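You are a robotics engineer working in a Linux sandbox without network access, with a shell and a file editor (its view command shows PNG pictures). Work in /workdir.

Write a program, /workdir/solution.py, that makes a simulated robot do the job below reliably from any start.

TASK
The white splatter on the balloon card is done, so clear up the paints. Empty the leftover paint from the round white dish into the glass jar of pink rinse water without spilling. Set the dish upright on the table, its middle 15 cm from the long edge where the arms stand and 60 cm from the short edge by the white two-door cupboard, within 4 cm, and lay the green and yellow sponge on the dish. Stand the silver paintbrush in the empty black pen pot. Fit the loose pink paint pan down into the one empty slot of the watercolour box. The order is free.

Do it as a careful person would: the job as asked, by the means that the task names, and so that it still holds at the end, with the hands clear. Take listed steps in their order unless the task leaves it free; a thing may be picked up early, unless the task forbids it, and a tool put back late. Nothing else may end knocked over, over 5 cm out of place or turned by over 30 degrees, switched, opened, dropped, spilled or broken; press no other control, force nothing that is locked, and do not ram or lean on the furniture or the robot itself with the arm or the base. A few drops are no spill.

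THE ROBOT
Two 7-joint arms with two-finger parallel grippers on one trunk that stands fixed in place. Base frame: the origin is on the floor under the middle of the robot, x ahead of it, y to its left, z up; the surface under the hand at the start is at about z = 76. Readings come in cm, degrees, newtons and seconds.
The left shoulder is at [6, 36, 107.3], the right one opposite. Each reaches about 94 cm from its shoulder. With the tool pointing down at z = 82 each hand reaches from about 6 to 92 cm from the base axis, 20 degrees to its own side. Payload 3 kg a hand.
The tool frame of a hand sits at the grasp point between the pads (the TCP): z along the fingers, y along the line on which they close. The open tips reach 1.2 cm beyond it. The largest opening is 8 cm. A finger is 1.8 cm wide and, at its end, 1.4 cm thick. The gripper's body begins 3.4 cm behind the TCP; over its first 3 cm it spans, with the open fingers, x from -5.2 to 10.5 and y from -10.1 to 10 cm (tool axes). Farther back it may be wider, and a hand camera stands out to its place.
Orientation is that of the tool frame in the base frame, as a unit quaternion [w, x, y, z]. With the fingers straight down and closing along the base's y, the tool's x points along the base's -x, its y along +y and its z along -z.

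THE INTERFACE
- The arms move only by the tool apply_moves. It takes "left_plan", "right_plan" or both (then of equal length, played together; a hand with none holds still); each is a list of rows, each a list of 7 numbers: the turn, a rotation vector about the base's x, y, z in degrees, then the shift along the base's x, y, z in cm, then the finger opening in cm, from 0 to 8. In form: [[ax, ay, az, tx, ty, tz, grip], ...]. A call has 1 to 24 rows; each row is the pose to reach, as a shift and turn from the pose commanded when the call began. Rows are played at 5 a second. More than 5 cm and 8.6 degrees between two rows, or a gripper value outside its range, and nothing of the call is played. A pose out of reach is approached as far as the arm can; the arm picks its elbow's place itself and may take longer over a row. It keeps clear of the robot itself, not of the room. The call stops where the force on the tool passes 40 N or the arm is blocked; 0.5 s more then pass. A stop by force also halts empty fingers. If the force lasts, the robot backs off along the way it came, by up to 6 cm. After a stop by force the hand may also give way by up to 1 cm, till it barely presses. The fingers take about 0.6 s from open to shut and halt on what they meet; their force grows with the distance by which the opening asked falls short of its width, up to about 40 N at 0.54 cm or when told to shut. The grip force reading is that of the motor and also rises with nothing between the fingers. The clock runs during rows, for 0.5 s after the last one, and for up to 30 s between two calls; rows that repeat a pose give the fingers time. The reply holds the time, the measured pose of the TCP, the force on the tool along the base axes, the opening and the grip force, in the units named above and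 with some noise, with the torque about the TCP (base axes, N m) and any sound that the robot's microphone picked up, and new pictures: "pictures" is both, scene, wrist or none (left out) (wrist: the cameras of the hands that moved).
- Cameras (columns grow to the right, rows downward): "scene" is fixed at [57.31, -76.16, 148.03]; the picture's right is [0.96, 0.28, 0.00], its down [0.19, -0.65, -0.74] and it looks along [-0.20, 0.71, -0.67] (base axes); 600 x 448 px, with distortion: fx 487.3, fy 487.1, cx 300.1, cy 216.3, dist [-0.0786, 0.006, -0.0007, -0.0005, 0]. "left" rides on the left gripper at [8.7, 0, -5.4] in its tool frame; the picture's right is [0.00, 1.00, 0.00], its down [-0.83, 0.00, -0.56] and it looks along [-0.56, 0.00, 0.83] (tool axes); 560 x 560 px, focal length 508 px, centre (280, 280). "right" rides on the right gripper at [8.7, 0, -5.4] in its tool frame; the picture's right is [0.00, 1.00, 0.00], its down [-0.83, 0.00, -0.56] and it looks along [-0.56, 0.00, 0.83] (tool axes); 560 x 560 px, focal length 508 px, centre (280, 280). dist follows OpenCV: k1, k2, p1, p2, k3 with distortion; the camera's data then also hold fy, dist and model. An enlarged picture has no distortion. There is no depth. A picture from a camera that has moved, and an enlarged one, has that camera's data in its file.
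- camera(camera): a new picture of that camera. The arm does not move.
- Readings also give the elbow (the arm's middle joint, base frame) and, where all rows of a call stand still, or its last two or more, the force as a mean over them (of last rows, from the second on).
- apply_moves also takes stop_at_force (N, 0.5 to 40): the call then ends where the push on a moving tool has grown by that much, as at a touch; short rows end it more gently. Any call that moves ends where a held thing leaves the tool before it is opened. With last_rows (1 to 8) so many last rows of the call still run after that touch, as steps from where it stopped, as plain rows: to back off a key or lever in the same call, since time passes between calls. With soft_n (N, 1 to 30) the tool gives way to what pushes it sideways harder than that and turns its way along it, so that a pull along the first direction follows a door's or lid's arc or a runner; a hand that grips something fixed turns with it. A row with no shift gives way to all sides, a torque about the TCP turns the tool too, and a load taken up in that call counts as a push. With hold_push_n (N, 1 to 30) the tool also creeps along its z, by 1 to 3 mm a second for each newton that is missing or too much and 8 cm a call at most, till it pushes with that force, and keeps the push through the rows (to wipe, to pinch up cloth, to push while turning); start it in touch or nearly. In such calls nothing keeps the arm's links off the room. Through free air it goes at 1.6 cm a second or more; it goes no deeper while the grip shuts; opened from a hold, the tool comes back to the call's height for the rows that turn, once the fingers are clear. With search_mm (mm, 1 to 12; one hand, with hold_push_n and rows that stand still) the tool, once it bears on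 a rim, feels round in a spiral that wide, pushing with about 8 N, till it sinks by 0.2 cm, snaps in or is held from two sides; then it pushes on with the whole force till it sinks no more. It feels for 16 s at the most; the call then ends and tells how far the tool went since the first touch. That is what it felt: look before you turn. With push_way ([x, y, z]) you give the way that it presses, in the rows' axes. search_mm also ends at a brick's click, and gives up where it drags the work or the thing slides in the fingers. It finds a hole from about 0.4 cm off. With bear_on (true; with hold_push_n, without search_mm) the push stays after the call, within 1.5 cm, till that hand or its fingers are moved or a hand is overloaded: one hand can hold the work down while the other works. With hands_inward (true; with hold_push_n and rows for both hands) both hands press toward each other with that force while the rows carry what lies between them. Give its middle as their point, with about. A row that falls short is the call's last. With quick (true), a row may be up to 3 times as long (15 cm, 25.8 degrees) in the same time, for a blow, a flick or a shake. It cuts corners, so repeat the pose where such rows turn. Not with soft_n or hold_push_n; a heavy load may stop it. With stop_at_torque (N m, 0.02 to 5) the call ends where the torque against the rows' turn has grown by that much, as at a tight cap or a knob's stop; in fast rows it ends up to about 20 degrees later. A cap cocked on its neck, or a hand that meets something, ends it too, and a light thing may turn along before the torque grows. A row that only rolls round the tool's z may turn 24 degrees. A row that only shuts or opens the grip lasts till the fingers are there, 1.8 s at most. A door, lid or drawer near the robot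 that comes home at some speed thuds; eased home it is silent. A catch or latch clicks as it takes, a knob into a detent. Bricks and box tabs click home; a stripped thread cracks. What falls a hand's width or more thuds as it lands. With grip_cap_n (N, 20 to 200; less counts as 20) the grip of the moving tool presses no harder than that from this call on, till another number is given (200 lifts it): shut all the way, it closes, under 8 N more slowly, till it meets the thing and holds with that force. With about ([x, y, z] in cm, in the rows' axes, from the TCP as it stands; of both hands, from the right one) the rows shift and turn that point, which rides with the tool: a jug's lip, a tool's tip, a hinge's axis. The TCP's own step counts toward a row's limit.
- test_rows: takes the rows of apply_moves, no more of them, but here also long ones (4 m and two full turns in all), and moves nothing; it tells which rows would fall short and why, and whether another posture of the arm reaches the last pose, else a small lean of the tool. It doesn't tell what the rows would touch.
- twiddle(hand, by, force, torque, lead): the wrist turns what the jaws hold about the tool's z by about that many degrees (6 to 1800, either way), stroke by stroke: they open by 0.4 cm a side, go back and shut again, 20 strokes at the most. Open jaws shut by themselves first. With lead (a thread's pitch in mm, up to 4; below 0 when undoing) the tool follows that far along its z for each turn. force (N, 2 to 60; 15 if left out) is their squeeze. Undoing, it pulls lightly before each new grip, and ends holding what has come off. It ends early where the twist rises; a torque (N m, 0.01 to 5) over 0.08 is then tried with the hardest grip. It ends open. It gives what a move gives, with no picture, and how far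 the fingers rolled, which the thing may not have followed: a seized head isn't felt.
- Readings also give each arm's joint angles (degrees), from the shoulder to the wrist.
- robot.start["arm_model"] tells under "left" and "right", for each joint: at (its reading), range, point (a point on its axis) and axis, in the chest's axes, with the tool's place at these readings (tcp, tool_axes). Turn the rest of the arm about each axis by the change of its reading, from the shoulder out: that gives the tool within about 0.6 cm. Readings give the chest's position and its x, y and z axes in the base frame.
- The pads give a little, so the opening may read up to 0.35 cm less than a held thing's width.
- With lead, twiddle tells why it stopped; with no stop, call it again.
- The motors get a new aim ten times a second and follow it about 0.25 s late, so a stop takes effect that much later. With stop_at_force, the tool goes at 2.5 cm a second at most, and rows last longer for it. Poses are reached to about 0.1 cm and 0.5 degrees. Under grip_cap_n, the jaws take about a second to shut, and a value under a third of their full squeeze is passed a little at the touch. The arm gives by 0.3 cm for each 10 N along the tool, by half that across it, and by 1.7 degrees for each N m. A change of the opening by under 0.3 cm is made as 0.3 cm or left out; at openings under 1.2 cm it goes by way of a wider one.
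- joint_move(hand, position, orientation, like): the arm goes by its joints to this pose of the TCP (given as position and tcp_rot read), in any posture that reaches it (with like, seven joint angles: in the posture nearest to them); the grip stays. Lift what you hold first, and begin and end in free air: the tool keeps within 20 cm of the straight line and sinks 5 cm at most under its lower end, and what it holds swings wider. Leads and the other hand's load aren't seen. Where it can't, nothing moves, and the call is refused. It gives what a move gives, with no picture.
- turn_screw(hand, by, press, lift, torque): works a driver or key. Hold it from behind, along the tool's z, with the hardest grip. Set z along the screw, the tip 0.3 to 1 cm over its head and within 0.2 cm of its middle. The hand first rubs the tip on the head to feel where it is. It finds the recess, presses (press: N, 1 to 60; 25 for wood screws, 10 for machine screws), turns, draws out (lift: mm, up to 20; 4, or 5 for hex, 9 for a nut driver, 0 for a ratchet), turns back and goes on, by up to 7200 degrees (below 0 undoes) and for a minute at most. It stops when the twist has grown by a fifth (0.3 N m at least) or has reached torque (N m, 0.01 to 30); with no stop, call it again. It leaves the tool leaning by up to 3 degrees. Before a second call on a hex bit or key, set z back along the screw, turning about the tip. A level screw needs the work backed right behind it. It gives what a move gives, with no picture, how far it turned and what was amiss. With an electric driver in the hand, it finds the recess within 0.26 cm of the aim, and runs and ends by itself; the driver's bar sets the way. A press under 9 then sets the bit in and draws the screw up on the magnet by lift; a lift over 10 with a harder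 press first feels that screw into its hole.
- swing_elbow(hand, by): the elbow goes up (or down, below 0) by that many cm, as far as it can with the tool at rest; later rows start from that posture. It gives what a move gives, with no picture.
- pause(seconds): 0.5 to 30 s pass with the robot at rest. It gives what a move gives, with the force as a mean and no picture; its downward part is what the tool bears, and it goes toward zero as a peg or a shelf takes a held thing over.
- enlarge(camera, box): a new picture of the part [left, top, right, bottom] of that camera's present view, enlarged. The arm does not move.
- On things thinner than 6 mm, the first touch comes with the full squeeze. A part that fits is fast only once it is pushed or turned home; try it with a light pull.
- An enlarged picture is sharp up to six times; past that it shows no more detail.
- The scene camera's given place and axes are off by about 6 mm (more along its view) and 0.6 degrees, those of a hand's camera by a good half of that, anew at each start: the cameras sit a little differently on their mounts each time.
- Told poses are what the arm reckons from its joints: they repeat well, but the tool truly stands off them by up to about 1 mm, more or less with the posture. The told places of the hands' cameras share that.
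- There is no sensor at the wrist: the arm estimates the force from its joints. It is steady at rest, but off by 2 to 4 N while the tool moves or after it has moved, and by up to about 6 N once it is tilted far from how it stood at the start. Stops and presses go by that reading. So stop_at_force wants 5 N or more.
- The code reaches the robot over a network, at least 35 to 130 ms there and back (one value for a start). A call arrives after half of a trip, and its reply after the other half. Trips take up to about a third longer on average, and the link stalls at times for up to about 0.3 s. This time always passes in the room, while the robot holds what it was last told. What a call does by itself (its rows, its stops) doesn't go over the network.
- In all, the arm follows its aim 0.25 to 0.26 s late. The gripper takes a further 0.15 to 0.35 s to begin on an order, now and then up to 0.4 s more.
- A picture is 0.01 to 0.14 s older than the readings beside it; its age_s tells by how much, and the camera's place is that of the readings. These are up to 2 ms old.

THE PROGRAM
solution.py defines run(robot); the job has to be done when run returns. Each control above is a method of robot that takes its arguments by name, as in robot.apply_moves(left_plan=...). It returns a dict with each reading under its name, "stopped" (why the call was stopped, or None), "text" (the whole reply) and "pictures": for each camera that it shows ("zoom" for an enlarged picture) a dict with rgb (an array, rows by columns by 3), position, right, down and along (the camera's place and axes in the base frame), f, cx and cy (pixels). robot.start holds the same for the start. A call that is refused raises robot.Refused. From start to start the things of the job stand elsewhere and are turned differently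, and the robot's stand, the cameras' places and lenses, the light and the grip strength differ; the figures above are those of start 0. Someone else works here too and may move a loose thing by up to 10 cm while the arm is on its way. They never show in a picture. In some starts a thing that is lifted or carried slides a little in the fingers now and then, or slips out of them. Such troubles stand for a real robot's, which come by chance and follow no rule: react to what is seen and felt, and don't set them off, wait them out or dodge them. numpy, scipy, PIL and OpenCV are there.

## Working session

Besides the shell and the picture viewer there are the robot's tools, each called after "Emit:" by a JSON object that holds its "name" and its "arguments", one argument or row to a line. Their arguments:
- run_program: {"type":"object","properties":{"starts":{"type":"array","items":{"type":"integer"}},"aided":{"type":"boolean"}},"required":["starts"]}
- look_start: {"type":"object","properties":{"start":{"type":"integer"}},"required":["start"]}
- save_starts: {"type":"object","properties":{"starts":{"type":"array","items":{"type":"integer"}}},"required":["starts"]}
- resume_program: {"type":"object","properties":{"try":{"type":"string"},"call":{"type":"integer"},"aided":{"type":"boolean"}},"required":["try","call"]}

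Start 0 reads:
clock: 0.0
left_position: [50.45, 13.07, 118.53]
left_tcp_rot: [0.0, 0.0, 1.0, 0.0]
left_wrist_force: [0.0, 0.0, 0.0]
left_torque: [0.0, 0.0, 0.0]
left_finger_gap: 8.0
left_grasp_force: 0.0
left_joint angles: [20.8, -11.3, 5.9, 114.3, 1.2, 76.9, 26.4]
left_elbow: [7.5, 34.49, 139.89]
right_position: [59.79, -33.47, 121.79]
right_tcp_rot: [0.0, 0.0, 1.0, 0.0]
right_wrist_force: [0.0, 0.0, 0.0]
right_torque: [0.0, 0.0, 0.0]
right_finger_gap: 8.0
right_grasp_force: 0.1
right_joint angles: [2.1, -4.2, 0.6, 101.8, 0.1, 82.4, 2.6]
right_elbow: [11.9, -35.68, 139.42]
chest position: [-0.01, -0.01, 107.3]
chest axes: [[1.0, 0.0, 0.0], [0.0, 1.0, 0.0], [0.0, 0.0, 1.0]]
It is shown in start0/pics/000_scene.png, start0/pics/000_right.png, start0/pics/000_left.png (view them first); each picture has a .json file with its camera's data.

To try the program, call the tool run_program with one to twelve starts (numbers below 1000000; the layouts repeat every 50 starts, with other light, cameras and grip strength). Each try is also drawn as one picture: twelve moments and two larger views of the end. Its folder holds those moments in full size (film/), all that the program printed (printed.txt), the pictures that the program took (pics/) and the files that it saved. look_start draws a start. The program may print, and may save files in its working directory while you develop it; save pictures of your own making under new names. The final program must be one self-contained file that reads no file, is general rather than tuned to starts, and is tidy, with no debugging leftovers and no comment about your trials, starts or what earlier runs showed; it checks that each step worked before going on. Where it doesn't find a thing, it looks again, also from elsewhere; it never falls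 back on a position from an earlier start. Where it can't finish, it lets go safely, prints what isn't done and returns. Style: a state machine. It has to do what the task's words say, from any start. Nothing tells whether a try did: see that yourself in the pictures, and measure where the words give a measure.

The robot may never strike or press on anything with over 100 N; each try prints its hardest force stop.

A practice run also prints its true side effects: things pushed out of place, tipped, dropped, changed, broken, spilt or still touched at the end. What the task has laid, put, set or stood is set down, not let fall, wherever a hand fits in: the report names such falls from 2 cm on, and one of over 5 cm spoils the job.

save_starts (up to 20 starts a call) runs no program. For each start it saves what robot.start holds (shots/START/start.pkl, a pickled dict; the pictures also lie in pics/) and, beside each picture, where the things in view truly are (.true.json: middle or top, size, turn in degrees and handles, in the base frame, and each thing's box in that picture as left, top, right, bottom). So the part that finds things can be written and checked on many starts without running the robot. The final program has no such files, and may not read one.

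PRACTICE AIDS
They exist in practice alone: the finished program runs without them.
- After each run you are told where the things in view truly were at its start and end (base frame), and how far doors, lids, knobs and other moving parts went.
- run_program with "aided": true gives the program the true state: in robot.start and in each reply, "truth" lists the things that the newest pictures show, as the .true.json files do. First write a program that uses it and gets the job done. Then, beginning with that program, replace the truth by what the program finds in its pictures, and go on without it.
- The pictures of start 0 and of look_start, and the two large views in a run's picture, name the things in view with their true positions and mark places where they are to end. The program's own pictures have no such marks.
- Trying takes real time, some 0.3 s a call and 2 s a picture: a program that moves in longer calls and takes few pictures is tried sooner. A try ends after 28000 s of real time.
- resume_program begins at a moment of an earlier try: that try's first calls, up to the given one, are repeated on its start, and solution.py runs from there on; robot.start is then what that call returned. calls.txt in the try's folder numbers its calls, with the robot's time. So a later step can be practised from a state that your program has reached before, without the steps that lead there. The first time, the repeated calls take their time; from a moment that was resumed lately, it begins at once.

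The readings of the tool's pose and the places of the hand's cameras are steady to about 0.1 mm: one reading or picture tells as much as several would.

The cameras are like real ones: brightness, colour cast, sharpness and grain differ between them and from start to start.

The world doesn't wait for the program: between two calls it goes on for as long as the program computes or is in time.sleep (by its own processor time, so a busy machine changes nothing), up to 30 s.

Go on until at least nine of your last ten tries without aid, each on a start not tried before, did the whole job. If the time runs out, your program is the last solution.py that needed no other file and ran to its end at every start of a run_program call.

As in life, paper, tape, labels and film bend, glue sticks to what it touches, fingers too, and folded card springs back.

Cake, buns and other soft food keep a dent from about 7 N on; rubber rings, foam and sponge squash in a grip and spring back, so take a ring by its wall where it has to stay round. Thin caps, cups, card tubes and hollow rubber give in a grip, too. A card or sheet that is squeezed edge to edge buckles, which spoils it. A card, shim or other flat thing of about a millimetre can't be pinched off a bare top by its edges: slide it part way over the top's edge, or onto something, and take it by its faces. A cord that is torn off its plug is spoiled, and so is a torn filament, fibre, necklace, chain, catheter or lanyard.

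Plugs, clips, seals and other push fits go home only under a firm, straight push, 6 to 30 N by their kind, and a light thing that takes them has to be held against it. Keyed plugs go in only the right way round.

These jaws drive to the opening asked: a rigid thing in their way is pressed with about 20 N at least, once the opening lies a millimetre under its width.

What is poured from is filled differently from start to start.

```bash
cd /workdir; ls -laR . | head -50; cat start0/pics/*.json; nproc; free -g; python3 -c "import cv2, scipy, numpy; print(cv2.__version__, scipy.__version__, numpy.__version__)"; pip list 2>/dev/null
```

```text
.:
total 16
drwxr-xr-x  4 agent agent 4096 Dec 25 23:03 .
drwxr-xr-x 22 root  root  4096 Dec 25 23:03 ..
drwxr-xr-x  2 agent agent 4096 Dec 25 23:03 pics
drwxr-xr-x  3 agent agent 4096 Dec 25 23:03 start0

./pics:
total 8
drwxr-xr-x 2 agent agent 4096 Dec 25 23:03 .
drwxr-xr-x 4 agent agent 4096 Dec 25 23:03 ..

./start0:
total 12
drwxr-xr-x 3 agent agent 4096 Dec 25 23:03 .
drwxr-xr-x 4 agent agent 4096 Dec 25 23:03 ..
drwxr-xr-x 2 agent agent 4096 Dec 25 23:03 pics

./start0/pics:
total 1296
drwxr-xr-x 2 agent agent   4096 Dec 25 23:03 .
drwxr-xr-x 3 agent agent   4096 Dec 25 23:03 ..
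-rw-r--r-- 1 agent agent    192 Jan  1  1970 000_left.json
-rw-r--r-- 1 agent agent 438555 Jan  1  1970 000_left.png
-rw-r--r-- 1 agent agent    191 Jan  1  1970 000_right.json
-rw-r--r-- 1 agent agent 465598 Jan  1  1970 000_right.png
-rw-r--r-- 1 agent agent    275 Jan  1  1970 000_scene.json
-rw-r--r-- 1 agent agent 396831 Jan  1  1970 000_scene.png
{"position": [41.75, 13.06, 123.86], "right": [-0.0, 1.0, -0.0001], "down": [0.8274, 0.0001, 0.5616], "along": [0.5616, -0.0001, -0.8274], "f": 507.9, "cx": 280.0, "cy": 280.0, "age_s": 0.024}{"position": [51.2, -33.49, 127.26], "right": [0.0001, 1.0, -0.0004], "down": [0.8272, 0.0002, 0.562], "along": [0.562, -0.0003, -0.8272], "f": 507.9, "cx": 280.0, "cy": 280.0, "age_s": 0.05}{"position": [57.31, -76.16, 148.03], "right": [0.9614, 0.2752, 0.0], "down": [0.1852, -0.6468, -0.7398], "along": [-0.2036, 0.7112, -0.6728], "f": 487.3, "cx": 300.1, "cy": 216.3, "fy": 487.1, "dist": [-0.0786, 0.006, -0.0007, -0.0005, 0], "model": "radial", "age_s": 0.028}2
               total        used        free      shared  buff/cache   available
Mem:               3           0           3           0           0           3
Swap:              0           0           0
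4.12.0 1.16.1 2.3.5
```

View /workdir/start0/pics/000_scene.png

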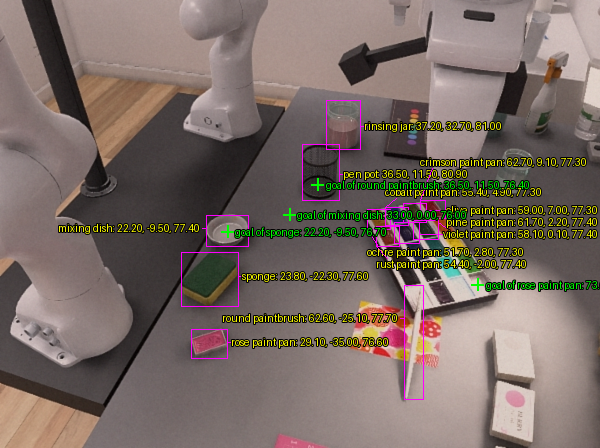

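View /workdir/start0/pics/000_right.png

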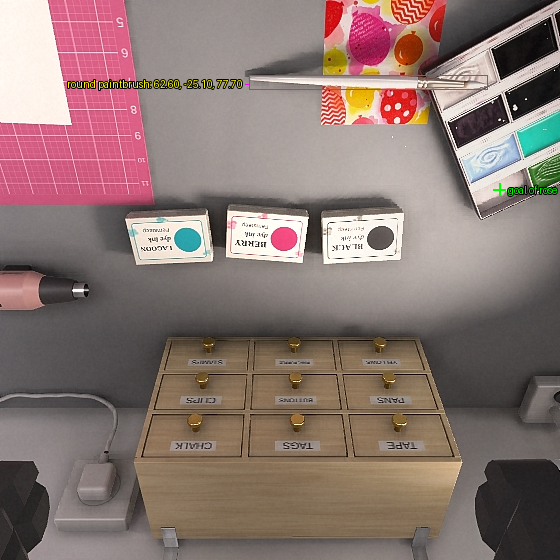

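View /workdir/start0/pics/000_left.png

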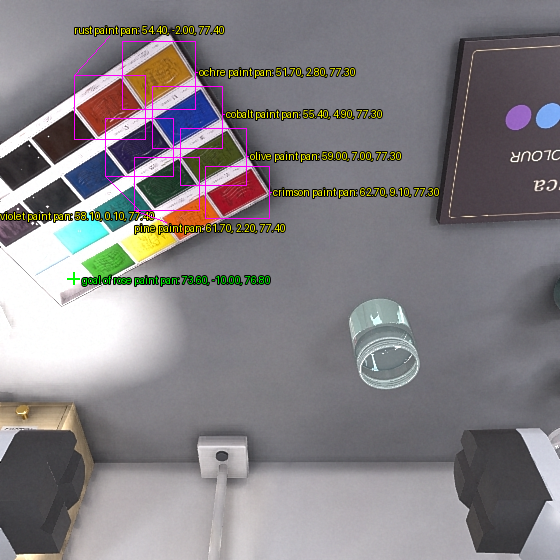

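Emit:
{"name": "save_starts", "arguments": {
  "starts": [0,1,2,3,4,5,6,7,8,9,10,11,12,13,14,15,16,17,18,19]
}}

```text
shots/0: start.pkl, pics/000_scene.true.json, pics/000_right.true.json, pics/000_left.true.json
shots/1: start.pkl, pics/000_scene.true.json, pics/000_right.true.json, pics/000_left.true.json
shots/2: start.pkl, pics/000_scene.true.json, pics/000_right.true.json, pics/000_left.true.json
shots/3: start.pkl, pics/000_scene.true.json, pics/000_right.true.json, pics/000_left.true.json
shots/4: start.pkl, pics/000_scene.true.json, pics/000_right.true.json, pics/000_left.true.json
shots/5: start.pkl, pics/000_scene.true.json, pics/000_right.true.json, pics/000_left.true.json
shots/6: start.pkl, pics/000_scene.true.json, pics/000_right.true.json, pics/000_left.true.json
shots/7: start.pkl, pics/000_scene.true.json, pics/000_right.true.json, pics/000_left.true.json
shots/8: start.pkl, pics/000_scene.true.json, pics/000_right.true.json, pics/000_left.true.json
shots/9: start.pkl, pics/000_scene.true.json, pics/000_right.true.json, pics/000_left.true.json
shots/10: start.pkl, pics/000_scene.true.json, pics/000_right.true.json, pics/000_left.true.json
shots/11: start.pkl, pics/000_scene.true.json, pics/000_right.true.json, pics/000_left.true.json
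shots/12: start.pkl, pics/000_scene.true.json, pics/000_right.true.json, pics/000_left.true.json
shots/13: start.pkl, pics/000_scene.true.json, pics/000_right.true.json, pics/000_left.true.json
shots/14: start.pkl, pics/000_scene.true.json, pics/000_right.true.json, pics/000_left.true.json
shots/15: start.pkl, pics/000_scene.true.json, pics/000_right.true.json, pics/000_left.true.json
shots/16: start.pkl, pics/000_scene.true.json, pics/000_right.true.json, pics/000_left.true.json
shots/17: start.pkl, pics/000_scene.true.json, pics/000_right.true.json, pics/000_left.true.json
shots/18: start.pkl, pics/000_scene.true.json, pics/000_right.true.json, pics/000_left.true.json
shots/19: start.pkl, pics/000_scene.true.json, pics/000_right.true.json, pics/000_left.true.json
```

Emit:
{"name": "look_start", "arguments": {
  "start": 1
}}

```text
clock: 0.0
left_position: [49.13, 17.86, 119.44]
left_tcp_rot: [0.001, 0.0, 1.0, -0.001]
left_wrist_force: [0.0, 0.0, 0.0]
left_torque: [0.0, 0.0, 0.0]
left_finger_gap: 8.0
left_grasp_force: 0.1
left_joint angles: [12.9, -17.2, 8.6, 118.8, 2.7, 78.1, 20.6]
left_elbow: [4.21, 35.08, 139.9]
right_position: [48.87, -16.97, 115.29]
right_tcp_rot: [0.0, 0.0, 1.0, 0.0]
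right_wrist_force: [0.0, 0.0, 0.0]
right_torque: [0.0, 0.0, 0.0]
right_finger_gap: 8.0
right_grasp_force: 0.0
right_joint angles: [12.9, -16.6, 9.9, 124.2, 3.0, 72.2, 21.5]
right_elbow: [4.51, -34.91, 139.91]
chest position: [-0.01, -0.0, 107.3]
chest axes: [[1.0, 0.0, 0.0], [0.0, 1.0, 0.0], [0.0, 0.0, 1.0]]
pictures: runs/002_start1/pics/000_scene.png, runs/002_start1/pics/000_right.png, runs/002_start1/pics/000_left.png
```

Emit:
{"name": "save_starts", "arguments": {
  "starts": [20,21,22,23,24,25,26,27,28,29]
}}

```text
shots/20: start.pkl, pics/000_scene.true.json, pics/000_right.true.json, pics/000_left.true.json
shots/21: start.pkl, pics/000_scene.true.json, pics/000_right.true.json, pics/000_left.true.json
shots/22: start.pkl, pics/000_scene.true.json, pics/000_right.true.json, pics/000_left.true.json
shots/23: start.pkl, pics/000_scene.true.json, pics/000_right.true.json, pics/000_left.true.json
shots/24: start.pkl, pics/000_scene.true.json, pics/000_right.true.json, pics/000_left.true.json
shots/25: start.pkl, pics/000_scene.true.json, pics/000_right.true.json, pics/000_left.true.json
shots/26: start.pkl, pics/000_scene.true.json, pics/000_right.true.json, pics/000_left.true.json
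shots/27: start.pkl, pics/000_scene.true.json, pics/000_right.true.json, pics/000_left.true.json
shots/28: start.pkl, pics/000_scene.true.json, pics/000_right.true.json, pics/000_left.true.json
shots/29: start.pkl, pics/000_scene.true.json, pics/000_right.true.json, pics/000_left.true.json
```

```bash
cd /workdir; ls shots/0 shots/0/pics; cat shots/0/pics/*.true.json; python3 -c "
import pickle
d=pickle.load(open('shots/0/start.pkl','rb'))
for k,v in d.items():
    if k=='pictures':
        for c,p in v.items(): print(c,{a:(b if a!='rgb' else b.shape) for a,b in p.items()})
    else: print(k,':',v)
"
```

```text
shots/0:
pics
start.pkl

shots/0/pics:
000_left.json
000_left.png
000_left.true.json
000_right.json
000_right.png
000_right.true.json
000_scene.json
000_scene.png
000_scene.true.json
{"time_s": 0.0, "things": [{"name": "rose paint pan", "centre": [29.1, -35.0, 76.6], "size": [5.5, 3.3, 1.1], "yaw": 38.0, "tilt": 0, "foot_top_z": [76.0, 77.1]}, {"name": "slot of the rose pan in the watercolour box", "top": [73.6, -10.0, 76.8], "size": [5.5, 3.3], "yaw": -60.0}, {"name": "mixing dish", "centre": [22.2, -9.5, 77.4], "size": [8.6, 8.4, 2.7], "yaw": 9.0, "tilt": 0, "foot_top_z": [76.0, 78.7]}, {"name": "rinsing jar", "centre": [37.2, 32.7, 81.0], "size": [8.6, 8.6, 10.0], "yaw": 161.0, "tilt": 0, "foot_top_z": [76.0, 86.0]}, {"name": "craft table", "top": [62.0, -25.0, 76.0], "size": [160.0, 82.0], "yaw": -90.0}, {"name": "round paintbrush", "centre": [62.6, -25.1, 77.7], "size": [21.3, 1.1, 1.1], "yaw": 90.0, "tilt": 10, "foot_top_z": [75.6, 79.8]}, {"name": "pen pot", "top": [36.5, 11.5, 76.4], "size": [5.5, 5.5], "yaw": -89.0}, {"name": "sponge", "centre": [23.8, -22.3, 77.6], "corners": [[27.8, -18.7, 76.3], [22.0, -17.2, 76.3], [19.8, -25.9, 77.7], [25.6, -27.4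, 76.3]], "top_z": 79.2}, {"name": "pen pot", "centre": [36.5, 11.5, 80.9], "size": [8.0, 8.0, 9.8], "yaw": -89.0, "tilt": 0, "foot_top_z": [76.0, 85.8]}, {"name": "cobalt paint pan", "centre": [55.4, 4.9, 77.3], "size": [5.5, 3.3, 1.1], "yaw": -60.0, "tilt": 0, "foot_top_z": [76.8, 77.9], "box": [152, 86, 222, 148]}, {"name": "ochre paint pan", "centre": [51.7, 2.8, 77.3], "size": [5.5, 3.3, 1.1], "yaw": -60.0, "tilt": 0, "foot_top_z": [76.8, 77.9], "box": [122, 41, 195, 109]}, {"name": "olive paint pan", "centre": [59.0, 7.0, 77.3], "size": [5.5, 3.3, 1.1], "yaw": -60.0, "tilt": 0, "foot_top_z": [76.8, 77.9], "box": [180, 128, 246, 185]}, {"name": "crimson paint pan", "centre": [62.7, 9.1, 77.3], "size": [5.5, 3.3, 1.1], "yaw": -60.0, "tilt": 0, "foot_top_z": [76.8, 77.9], "box": [205, 166, 269, 218]}, {"name": "violet paint pan", "centre": [58.1, 0.1, 77.4], "size": [5.5, 3.3, 1.1], "yaw": -60.0, "tilt": 0, "foot_top_z": [76.8, 77.9], "box": [105, 118, 173, 176]}, {"name": "rust paint pan", "centre": [54.4, -2.0, 77.4], "size": [5.5, 3.3, 1.1], "yaw": -60.0, "tilt": 0, "foot_top_z": [76.8, 77.9], "box": [74, 75, 145, 139]}, {"name": "pine paint pan", "centre": [61.7, 2.2, 77.4], "size": [5.5, 3.3, 1.1], "yaw": -60.0, "tilt": 0, "foot_top_z": [76.8, 77.9], "box": [134, 157, 199, 210]}]}{"time_s": 0.0, "things": [{"name": "rose paint pan", "centre": [29.1, -35.0, 76.6], "size": [5.5, 3.3, 1.1], "yaw": 38.0, "tilt": 0, "foot_top_z": [76.0, 77.1]}, {"name": "slot of the rose pan in the watercolour box", "top": [73.6, -10.0, 76.8], "size": [5.5, 3.3], "yaw": -60.0}, {"name": "mixing dish", "centre": [22.2, -9.5, 77.4], "size": [8.6, 8.4, 2.7], "yaw": 9.0, "tilt": 0, "foot_top_z": [76.0, 78.7]}, {"name": "rinsing jar", "centre": [37.2, 32.7, 81.0], "size": [8.6, 8.6, 10.0],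 "yaw": 161.0, "tilt": 0, "foot_top_z": [76.0, 86.0]}, {"name": "craft table", "top": [62.0, -25.0, 76.0], "size": [160.0, 82.0], "yaw": -90.0}, {"name": "round paintbrush", "centre": [62.6, -25.1, 77.7], "size": [21.3, 1.1, 1.1], "yaw": 90.0, "tilt": 10, "foot_top_z": [75.6, 79.8], "box": [249, 75, 487, 89]}, {"name": "pen pot", "top": [36.5, 11.5, 76.4], "size": [5.5, 5.5], "yaw": -89.0}, {"name": "sponge", "centre": [23.8, -22.3, 77.6], "corners": [[27.8, -18.7, 76.3], [22.0, -17.2, 76.3], [19.8, -25.9, 77.7], [25.6, -27.4, 76.3]], "top_z": 79.2}, {"name": "pen pot", "centre": [36.5, 11.5, 80.9], "size": [8.0, 8.0, 9.8], "yaw": -89.0, "tilt": 0, "foot_top_z": [76.0, 85.8]}, {"name": "cobalt paint pan", "centre": [55.4, 4.9, 77.3], "size": [5.5, 3.3, 1.1], "yaw": -60.0, "tilt": 0, "foot_top_z": [76.8, 77.9]}, {"name": "ochre paint pan", "centre": [51.7, 2.8, 77.3], "size": [5.5, 3.3, 1.1], "yaw": -60.0, "tilt": 0, "foot_top_z": [76.8, 77.9]}, {"name": "olive paint pan", "centre": [59.0, 7.0, 77.3], "size": [5.5, 3.3, 1.1], "yaw": -60.0, "tilt": 0, "foot_top_z": [76.8, 77.9]}, {"name": "crimson paint pan", "centre": [62.7, 9.1, 77.3], "size": [5.5, 3.3, 1.1], "yaw": -60.0, "tilt": 0, "foot_top_z": [76.8, 77.9]}, {"name": "violet paint pan", "centre": [58.1, 0.1, 77.4], "size": [5.5, 3.3, 1.1], "yaw": -60.0, "tilt": 0, "foot_top_z": [76.8, 77.9]}, {"name": "rust paint pan", "centre": [54.4, -2.0, 77.4], "size": [5.5, 3.3, 1.1], "yaw": -60.0, "tilt": 0, "foot_top_z": [76.8, 77.9]}, {"name": "pine paint pan", "centre": [61.7, 2.2, 77.4], "size": [5.5, 3.3, 1.1], "yaw": -60.0, "tilt": 0, "foot_top_z": [76.8, 77.9]}]}{"time_s": 0.0, "things": [{"name": "rose paint pan", "centre": [29.1, -35.0, 76.6], "size": [5.5, 3.3, 1.1], "yaw": 38.0, "tilt": 0, "foot_top_z": [76.0, 77.1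], "box": [191, 329, 227, 358]}, {"name": "slot of the rose pan in the watercolour box", "top": [73.6, -10.0, 76.8], "size": [5.5, 3.3], "yaw": -60.0}, {"name": "mixing dish", "centre": [22.2, -9.5, 77.4], "size": [8.6, 8.4, 2.7], "yaw": 9.0, "tilt": 0, "foot_top_z": [76.0, 78.7], "box": [206, 215, 248, 246]}, {"name": "rinsing jar", "centre": [37.2, 32.7, 81.0], "size": [8.6, 8.6, 10.0], "yaw": 161.0, "tilt": 0, "foot_top_z": [76.0, 86.0], "box": [326, 100, 360, 149]}, {"name": "craft table", "top": [62.0, -25.0, 76.0], "size": [160.0, 82.0], "yaw": -90.0}, {"name": "round paintbrush", "centre": [62.6, -25.1, 77.7], "size": [21.3, 1.1, 1.1], "yaw": 90.0, "tilt": 10, "foot_top_z": [75.6, 79.8], "box": [404, 285, 423, 399]}, {"name": "pen pot", "top": [36.5, 11.5, 76.4], "size": [5.5, 5.5], "yaw": -89.0}, {"name": "sponge", "centre": [23.8, -22.3, 77.6], "corners": [[27.8, -18.7, 76.3], [22.0, -17.2, 76.3], [19.8, -25.9, 77.7], [25.6, -27.4, 76.3]], "top_z": 79.2, "box": [181, 252, 238, 306]}, {"name": "pen pot", "centre": [36.5, 11.5, 80.9], "size": [8.0, 8.0, 9.8], "yaw": -89.0, "tilt": 0, "foot_top_z": [76.0, 85.8], "box": [302, 144, 339, 200]}, {"name": "cobalt paint pan", "centre": [55.4, 4.9, 77.3], "size": [5.5, 3.3, 1.1], "yaw": -60.0, "tilt": 0, "foot_top_z": [76.8, 77.9], "box": [385, 207, 408, 225]}, {"name": "ochre paint pan", "centre": [51.7, 2.8, 77.3], "size": [5.5, 3.3, 1.1], "yaw": -60.0, "tilt": 0, "foot_top_z": [76.8, 77.9], "box": [367, 209, 390, 229]}, {"name": "olive paint pan", "centre": [59.0, 7.0, 77.3], "size": [5.5, 3.3, 1.1], "yaw": -60.0, "tilt": 0, "foot_top_z": [76.8, 77.9], "box": [403, 203, 426, 222]}, {"name": "crimson paint pan", "centre": [62.7, 9.1, 77.3], "size": [5.5, 3.3, 1.1], "yaw": -60.0, "tilt": 0, "foot_top_z": [76.8, 77.9], "box":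 [420, 200, 445, 218]}, {"name": "violet paint pan", "centre": [58.1, 0.1, 77.4], "size": [5.5, 3.3, 1.1], "yaw": -60.0, "tilt": 0, "foot_top_z": [76.8, 77.9], "box": [394, 222, 419, 243]}, {"name": "rust paint pan", "centre": [54.4, -2.0, 77.4], "size": [5.5, 3.3, 1.1], "yaw": -60.0, "tilt": 0, "foot_top_z": [76.8, 77.9], "box": [376, 226, 399, 246]}, {"name": "pine paint pan", "centre": [61.7, 2.2, 77.4], "size": [5.5, 3.3, 1.1], "yaw": -60.0, "tilt": 0, "foot_top_z": [76.8, 77.9], "box": [413, 220, 438, 239]}]}stopped : None
text : clock: 0.0
left_position: [50.45, 13.07, 118.53]
left_tcp_rot: [0.0, 0.0, 1.0, 0.0]
left_wrist_force: [0.0, 0.0, 0.0]
left_torque: [0.0, 0.0, 0.0]
left_finger_gap: 8.0
left_grasp_force: 0.0
left_joint angles: [20.8, -11.3, 5.9, 114.3, 1.2, 76.9, 26.4]
left_elbow: [7.5, 34.49, 139.89]
right_position: [59.79, -33.47, 121.79]
right_tcp_rot: [0.0, 0.0, 1.0, 0.0]
right_wrist_force: [0.0, 0.0, 0.0]
right_torque: [0.0, 0.0, 0.0]
right_finger_gap: 8.0
right_grasp_force: 0.1
right_joint angles: [2.1, -4.2, 0.6, 101.8, 0.1, 82.4, 2.6]
right_elbow: [11.9, -35.68, 139.42]
chest position: [-0.01, -0.01, 107.3]
chest axes: [[1.0, 0.0, 0.0], [0.0, 1.0, 0.0], [0.0, 0.0, 1.0]]
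clock : 0.0
left_position : [50.45, 13.07, 118.53]
left_tcp_rot : [0.0, 0.0, 1.0, 0.0]
left_wrist_force : [0.0, 0.0, 0.0]
left_torque : [0.0, 0.0, 0.0]
left_finger_gap : 8.0
left_grasp_force : 0.0
left_joint angles : [20.8, -11.3, 5.9, 114.3, 1.2, 76.9, 26.4]
left_elbow : [7.5, 34.49, 139.89]
right_position : [59.79, -33.47, 121.79]
right_tcp_rot : [0.0, 0.0, 1.0, 0.0]
right_wrist_force : [0.0, 0.0, 0.0]
right_torque : [0.0, 0.0, 0.0]
right_finger_gap : 8.0
right_grasp_force : 0.1
right_joint angles : [2.1, -4.2, 0.6, 101.8, 0.1, 82.4, 2.6]
right_elbow : [11.9, -35.68, 139.42]
chest position : [-0.01, -0.01, 107.3]
chest axes : [[1.0, 0.0, 0.0], [0.0, 1.0, 0.0], [0.0, 0.0, 1.0]]
scene {'position': array([ 57.31, -76.16, 148.03]), 'right': array([0.9614, 0.2752, 0.    ]), 'down': array([ 0.1852, -0.6468, -0.7398]), 'along': array([-0.2036,  0.7112, -0.6728]), 'f': 487.3, 'cx': 300.1, 'cy': 216.3, 'fy': 487.1, 'dist': array([-0.0786,  0.006 , -0.0007, -0.0005,  0.    ]), 'model': 'radial', 'age_s': 0.028, 'rgb': (448, 600, 3)}
right {'position': array([ 51.2 , -33.49, 127.26]), 'right': array([ 1.e-04,  1.e+00, -4.e-04]), 'down': array([8.272e-01, 2.000e-04, 5.620e-01]), 'along': array([ 5.620e-01, -3.000e-04, -8.272e-01]), 'f': 507.9, 'cx': 280.0, 'cy': 280.0, 'age_s': 0.05, 'rgb': (560, 560, 3)}
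left {'position': array([ 41.75,  13.06, 123.86]), 'right': array([-0.e+00,  1.e+00, -1.e-04]), 'down': array([8.274e-01, 1.000e-04, 5.616e-01]), 'along': array([ 5.616e-01, -1.000e-04, -8.274e-01]), 'f': 507.9, 'cx': 280.0, 'cy': 280.0, 'age_s': 0.024, 'rgb': (560, 560, 3)}
arm_model : {'left': {'at': [20.84, -11.26, 5.87, 114.31, 1.19, 76.92, 26.36], 'range': [[-164.0, 164.0], [-99.0, 99.0], [-164.0, 164.0], [6.0, 174.0], [-164.0, 164.0], [-33.0, 179.0], [-209.0, 119.0]], 'point': [[6.0, 36.0, 0.0], [6.0, 36.0, 0.0], [0.23, 38.2, 30.99], [7.45, 34.54, 32.59], [42.57, 16.97, 31.92], [42.57, 16.97, 31.92], [50.46, 13.07, 21.22]], 'axis': [[0.0, 0.0, -1.0], [0.3557, 0.9346, 0.0], [0.1825, -0.0695, -0.9807], [0.4477, 0.894, 0.02], [-0.8729, 0.4321, 0.2267], [0.4436, 0.8962, -0.0002], [0.0004, 0.0, 1.0]], 'slides': [False, False, False, False, False, False, False], 'tcp': [50.45, 13.07, 11.22], 'tool_axes': [[-1.0, -0.0005, 0.0004], [-0.0005, 1.0, 0.0], [-0.0004, 0.0, -1.0]]}, 'right': {'at': [2.06, -4.21, 0.61, 101.85, 0.05, 82.37, 2.63], 'range': [[-164.0, 164.0], [-99.0, 99.0], [-164.0, 164.0], [6.0, 174.0], [-164.0, 164.0], [-33.0, 179.0], [-209.0, 119.0]], 'point': [[6.0, -36.0, 0.0], [6.0, -36.0, 0.0], [3.68, -36.08, 31.51], [11.9, -35.7, 32.12], [51.02, -33.88, 35.19], [51.02, -33.88, 35.19], [59.8, -33.47, 24.49]], 'axis': [[0.0, 0.0, 1.0], [-0.0359, 0.9994, 0.0], [-0.0733, -0.0026, 0.9973], [-0.0465, 0.9989, -0.0008], [0.9901, 0.046, -0.133], [-0.0464, 0.9989, 0.0001], [-0.0002, 0.0001, -1.0]], 'slides': [False, False, False, False, False, False, False], 'tcp': [59.8, -33.47, 14.49], 'tool_axes': [[-1.0, -0.0005, 0.0002], [-0.0005, 1.0, 0.0001], [-0.0002, 0.0001, -1.0]]}}
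```

```bash
cd /workdir; mkdir -p dev view; cat > dev/mont.py <<'E'
import sys,pickle,numpy as np,cv2
def mont(ims,cols,out):
    h=max(i.shape[0] for i in ims); w=max(i.shape[1] for i in ims)
    rows=(len(ims)+cols-1)//cols
    M=np.zeros((rows*h,cols*w,3),np.uint8)
    for k,i in enumerate(ims):
        M[k//cols*h:k//cols*h+i.shape[0],k%cols*w:k%cols*w+i.shape[1]]=i
    cv2.imwrite(out,M[...,::-1])
if __name__=='__main__':
    cam=sys.argv[1]; ims=[]
    for s in sys.argv[3:]:
        d=pickle.load(open(f'shots/{s}/start.pkl','rb'))
        im=d['pictures'][cam]['rgb'].copy(); cv2.putText(im,s,(5,25),0,0.9,(255,255,0),2); ims.append(im)
    mont(ims,3,sys.argv[2])
E
python3 dev/mont.py scene view/a.png 0 1 2 3 4 5 6 7 8;python3 dev/mont.py scene view/b.png 9 10 11 12 13 14 15 16 17
python3 - <<'E'
import json
for s in range(30):
    T=json.load(open(f'shots/{s}/pics/000_scene.true.json'))['things']
    o=[]
    for n in ['craft table','rose paint pan','slot of the rose pan in the watercolour box','mixing dish','rinsing jar','round paintbrush','pen pot','sponge']:
        for t in T:
            if t['name']==n:
                p=t.get('centre',t.get('top')); o.append(f"{n[:5]} {p[0]:.0f},{p[1]:.0f},{p[2]:.1f}/{t.get('yaw',0):.0f}"+(f" t{t['tilt']}" if t.get('tilt') else '')); break
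    print(s,' | '.join(o))
E
```

```text
0 craft 62,-25,76.0/-90 | rose  29,-35,76.6/38 | slot  74,-10,76.8/-60 | mixin 22,-10,77.4/9 | rinsi 37,33,81.0/161 | round 63,-25,77.7/90 t10 | pen p 36,12,76.4/-89 | spong 24,-22,77.6/0
1 craft 67,-20,76.0/-90 | rose  38,-30,76.6/26 | slot  79,-5,76.8/-60 | mixin 41,-4,77.4/-140 | rinsi 28,37,81.0/38 | round 68,-20,77.7/90 t10 | pen p 44,38,80.9/134 | spong 28,-19,77.6/0
2 craft 62,-20,76.0/-90 | rose  32,-5,76.6/29 | slot  74,-5,76.8/-60 | mixin 42,-1,77.4/-173 | rinsi 37,31,81.0/59 | round 63,-20,77.7/90 t10 | pen p 23,22,76.4/-175 | spong 30,-18,77.6/0
3 craft 62,-20,76.0/-90 | rose  44,-18,76.6/-131 | slot  74,-5,76.8/-60 | mixin 38,0,77.4/134 | rinsi 36,30,81.0/-95 | round 63,-20,77.7/90 t10 | pen p 62,25,80.9/-99 | spong 33,-17,77.6/0
4 craft 72,-20,76.0/-90 | rose  45,0,76.6/175 | slot  84,-5,76.8/-60 | mixin 34,4,77.4/-131 | rinsi 47,29,81.0/-179 | round 73,-20,77.7/90 t10 | pen p 76,25,76.4/-41 | spong 31,-17,77.6/0
5 craft 62,-20,76.0/-90 | rose  32,-20,76.6/44 | slot  74,-5,76.8/-60 | mixin 35,1,77.4/61 | rinsi 24,26,81.0/150 | round 63,-20,77.7/90 t10 | pen p 41,30,76.4/-10 | spong 22,-11,77.6/0
6 craft 62,-25,76.0/-90 | rose  25,-37,76.6/-136 | slot  74,-10,76.8/-60 | mixin 32,2,77.4/-131 | rinsi 52,21,81.0/-155 | round 63,-25,77.7/90 t10 | pen p 25,24,76.4/-5 | spong 24,-18,77.6/0
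7 craft 62,-25,76.0/-90 | rose  49,-43,76.6/14 | slot  74,-10,76.8/-60 | mixin 38,-2,77.4/114 | rinsi 25,12,81.0/-88 | round 63,-25,77.7/90 t10 | pen p 62,20,76.4/102 | spong 42,-23,77.6/0
8 craft 67,-20,76.0/-90 | rose  49,-29,76.6/5 | slot  79,-5,76.8/-60 | mixin 36,0,77.4/-128 | rinsi 40,36,81.0/34 | round 68,-20,77.7/90 t10 | pen p 66,25,76.4/-40 | spong 28,-18,77.6/0
9 craft 62,-15,76.0/-90 | rose  36,-33,76.6/-112 | slot  74,0,76.8/-60 | mixin 23,-1,77.4/-84 | rinsi 23,30,81.0/-38 | round 63,-15,77.7/90 t10 | spong 31,-18,77.6/0
10 craft 62,-15,76.0/-90 | rose  40,9,76.6/109 | slot  74,0,76.8/-60 | mixin 26,5,77.4/166 | rinsi 32,35,81.0/167 | round 63,-15,77.7/90 t10 | pen p 44,29,80.9/-113 | spong 26,-13,77.6/0
11 craft 62,-15,76.0/-90 | rose  47,-18,76.6/49 | slot  74,0,76.8/-60 | mixin 34,10,77.4/-95 | rinsi 37,46,81.0/7 | round 63,-15,77.7/90 t10 | spong 37,-12,77.6/0
12 craft 62,-15,76.0/-90 | rose  52,-28,76.6/2 | slot  74,0,76.8/-60 | mixin 25,2,77.4/-21 | rinsi 23,24,81.0/-37 | round 63,-15,77.7/90 t10 | pen p 52,32,76.4/161 | spong 33,-19,77.6/0
13 craft 67,-20,76.0/-90 | rose  53,-21,76.6/12 | slot  79,-5,76.8/-60 | mixin 36,1,77.4/-64 | rinsi 34,20,81.0/-48 | round 68,-20,77.7/90 t10 | spong 27,-14,77.6/0
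14 craft 67,-15,76.0/-90 | rose  27,-24,76.6/105 | slot  79,0,76.8/-60 | mixin 35,0,77.4/-90 | rinsi 28,21,81.0/159 | round 68,-15,77.7/90 t10 | pen p 68,32,76.4/-144 | spong 36,-15,77.6/0
15 craft 67,-25,76.0/-90 | rose  54,-35,76.6/16 | slot  79,-10,76.8/-60 | mixin 39,-18,77.4/-34 | rinsi 45,24,81.0/-111 | round 68,-25,77.7/90 t10 | pen p 70,20,76.4/143 | spong 40,-33,77.6/0
16 craft 67,-25,76.0/-90 | rose  38,-33,76.6/-120 | slot  79,-10,76.8/-60 | mixin 29,-9,77.4/119 | rinsi 29,33,81.0/168 | round 68,-25,77.7/90 t10 | pen p 38,20,76.4/106 | spong 29,-25,77.6/0
17 craft 67,-25,76.0/-90 | rose  50,-26,76.6/106 | slot  79,-10,76.8/-60 | mixin 46,-3,77.4/-19 | rinsi 44,14,81.0/2 | round 68,-25,77.7/90 t10 | pen p 33,24,76.4/-99 | spong 39,-19,77.6/0
18 craft 62,-15,76.0/-90 | rose  39,-1,76.6/102 | slot  74,0,76.8/-60 | mixin 31,-3,77.4/-92 | rinsi 30,22,81.0/-50 | round 63,-15,77.7/90 t10 | pen p 36,35,76.4/13 | spong 29,-16,77.6/0
19 craft 62,-20,76.0/-90 | rose  33,-29,76.6/-162 | slot  74,-5,76.8/-60 | mixin 25,-1,77.4/113 | rinsi 46,25,81.0/-97 | round 63,-20,77.7/90 t10 | pen p 32,31,76.4/112 | spong 30,-14,77.6/0
20 craft 67,-20,76.0/-90 | rose  35,-26,76.6/-112 | slot  79,-5,76.8/-60 | mixin 26,-0,77.4/100 | rinsi 41,16,81.0/-95 | round 68,-20,77.7/90 t10 | pen p 31,29,76.4/75 | spong 27,-20,77.6/0
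21 craft 62,-20,76.0/-90 | rose  48,-35,76.6/152 | slot  74,-5,76.8/-60 | mixin 36,-3,77.4/71 | rinsi 30,19,81.0/168 | round 63,-20,77.7/90 t10 | pen p 38,34,76.4/-19 | spong 38,-24,77.6/0
22 craft 67,-20,76.0/-90 | rose  39,-31,76.6/-12 | slot  79,-5,76.8/-60 | mixin 38,-2,77.4/-106 | rinsi 29,41,81.0/35 | round 68,-20,77.7/90 t10 | pen p 52,25,76.4/115 | spong 27,-12,77.6/0
23 craft 62,-15,76.0/-90 | rose  43,10,76.6/90 | slot  74,0,76.8/-60 | mixin 23,4,77.4/-47 | rinsi 39,45,81.0/176 | round 63,-15,77.7/90 t10 | pen p 28,26,76.4/-97 | spong 23,-18,77.6/0
24 craft 62,-20,76.0/-90 | rose  21,-12,76.6/-3 | slot  74,-5,76.8/-60 | mixin 40,-16,77.4/4 | rinsi 34,22,81.0/117 | round 63,-20,77.7/90 t10 | pen p 67,24,76.4/-151 | spong 35,-28,77.6/0
25 craft 62,-20,76.0/-90 | rose  45,-33,76.6/116 | slot  74,-5,76.8/-60 | mixin 40,4,77.4/103 | rinsi 34,24,81.0/-160 | round 63,-20,77.7/90 t10 | pen p 51,27,76.4/129 | spong 41,-12,77.6/0
26 craft 62,-15,76.0/-90 | rose  36,-34,76.6/-19 | slot  74,0,76.8/-60 | mixin 36,-3,77.4/-90 | rinsi 38,39,81.0/157 | round 63,-15,77.7/90 t10 | pen p 54,31,76.4/-127 | spong 32,-14,77.6/0
27 craft 67,-15,76.0/-90 | rose  49,-26,76.6/-78 | slot  79,0,76.8/-60 | mixin 30,2,77.4/-62 | rinsi 33,24,81.0/145 | round 68,-15,77.7/90 t10 | pen p 53,32,76.4/125 | spong 29,-22,77.6/0
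28 craft 72,-30,76.0/-90 | rose  46,-15,76.6/169 | slot  84,-15,76.8/-60 | mixin 34,-5,77.4/161 | rinsi 39,25,81.0/22 | round 73,-30,77.7/90 t10 | pen p 60,16,76.4/-41 | spong 35,-19,77.6/0
29 craft 72,-20,76.0/-90 | rose  43,-32,76.6/-174 | slot  84,-5,76.8/-60 | mixin 35,-2,77.4/-168 | rinsi 32,26,81.0/-123 | round 73,-20,77.7/90 t10 | pen p 46,30,76.4/-135 | spong 47,-20,77.6/0
```

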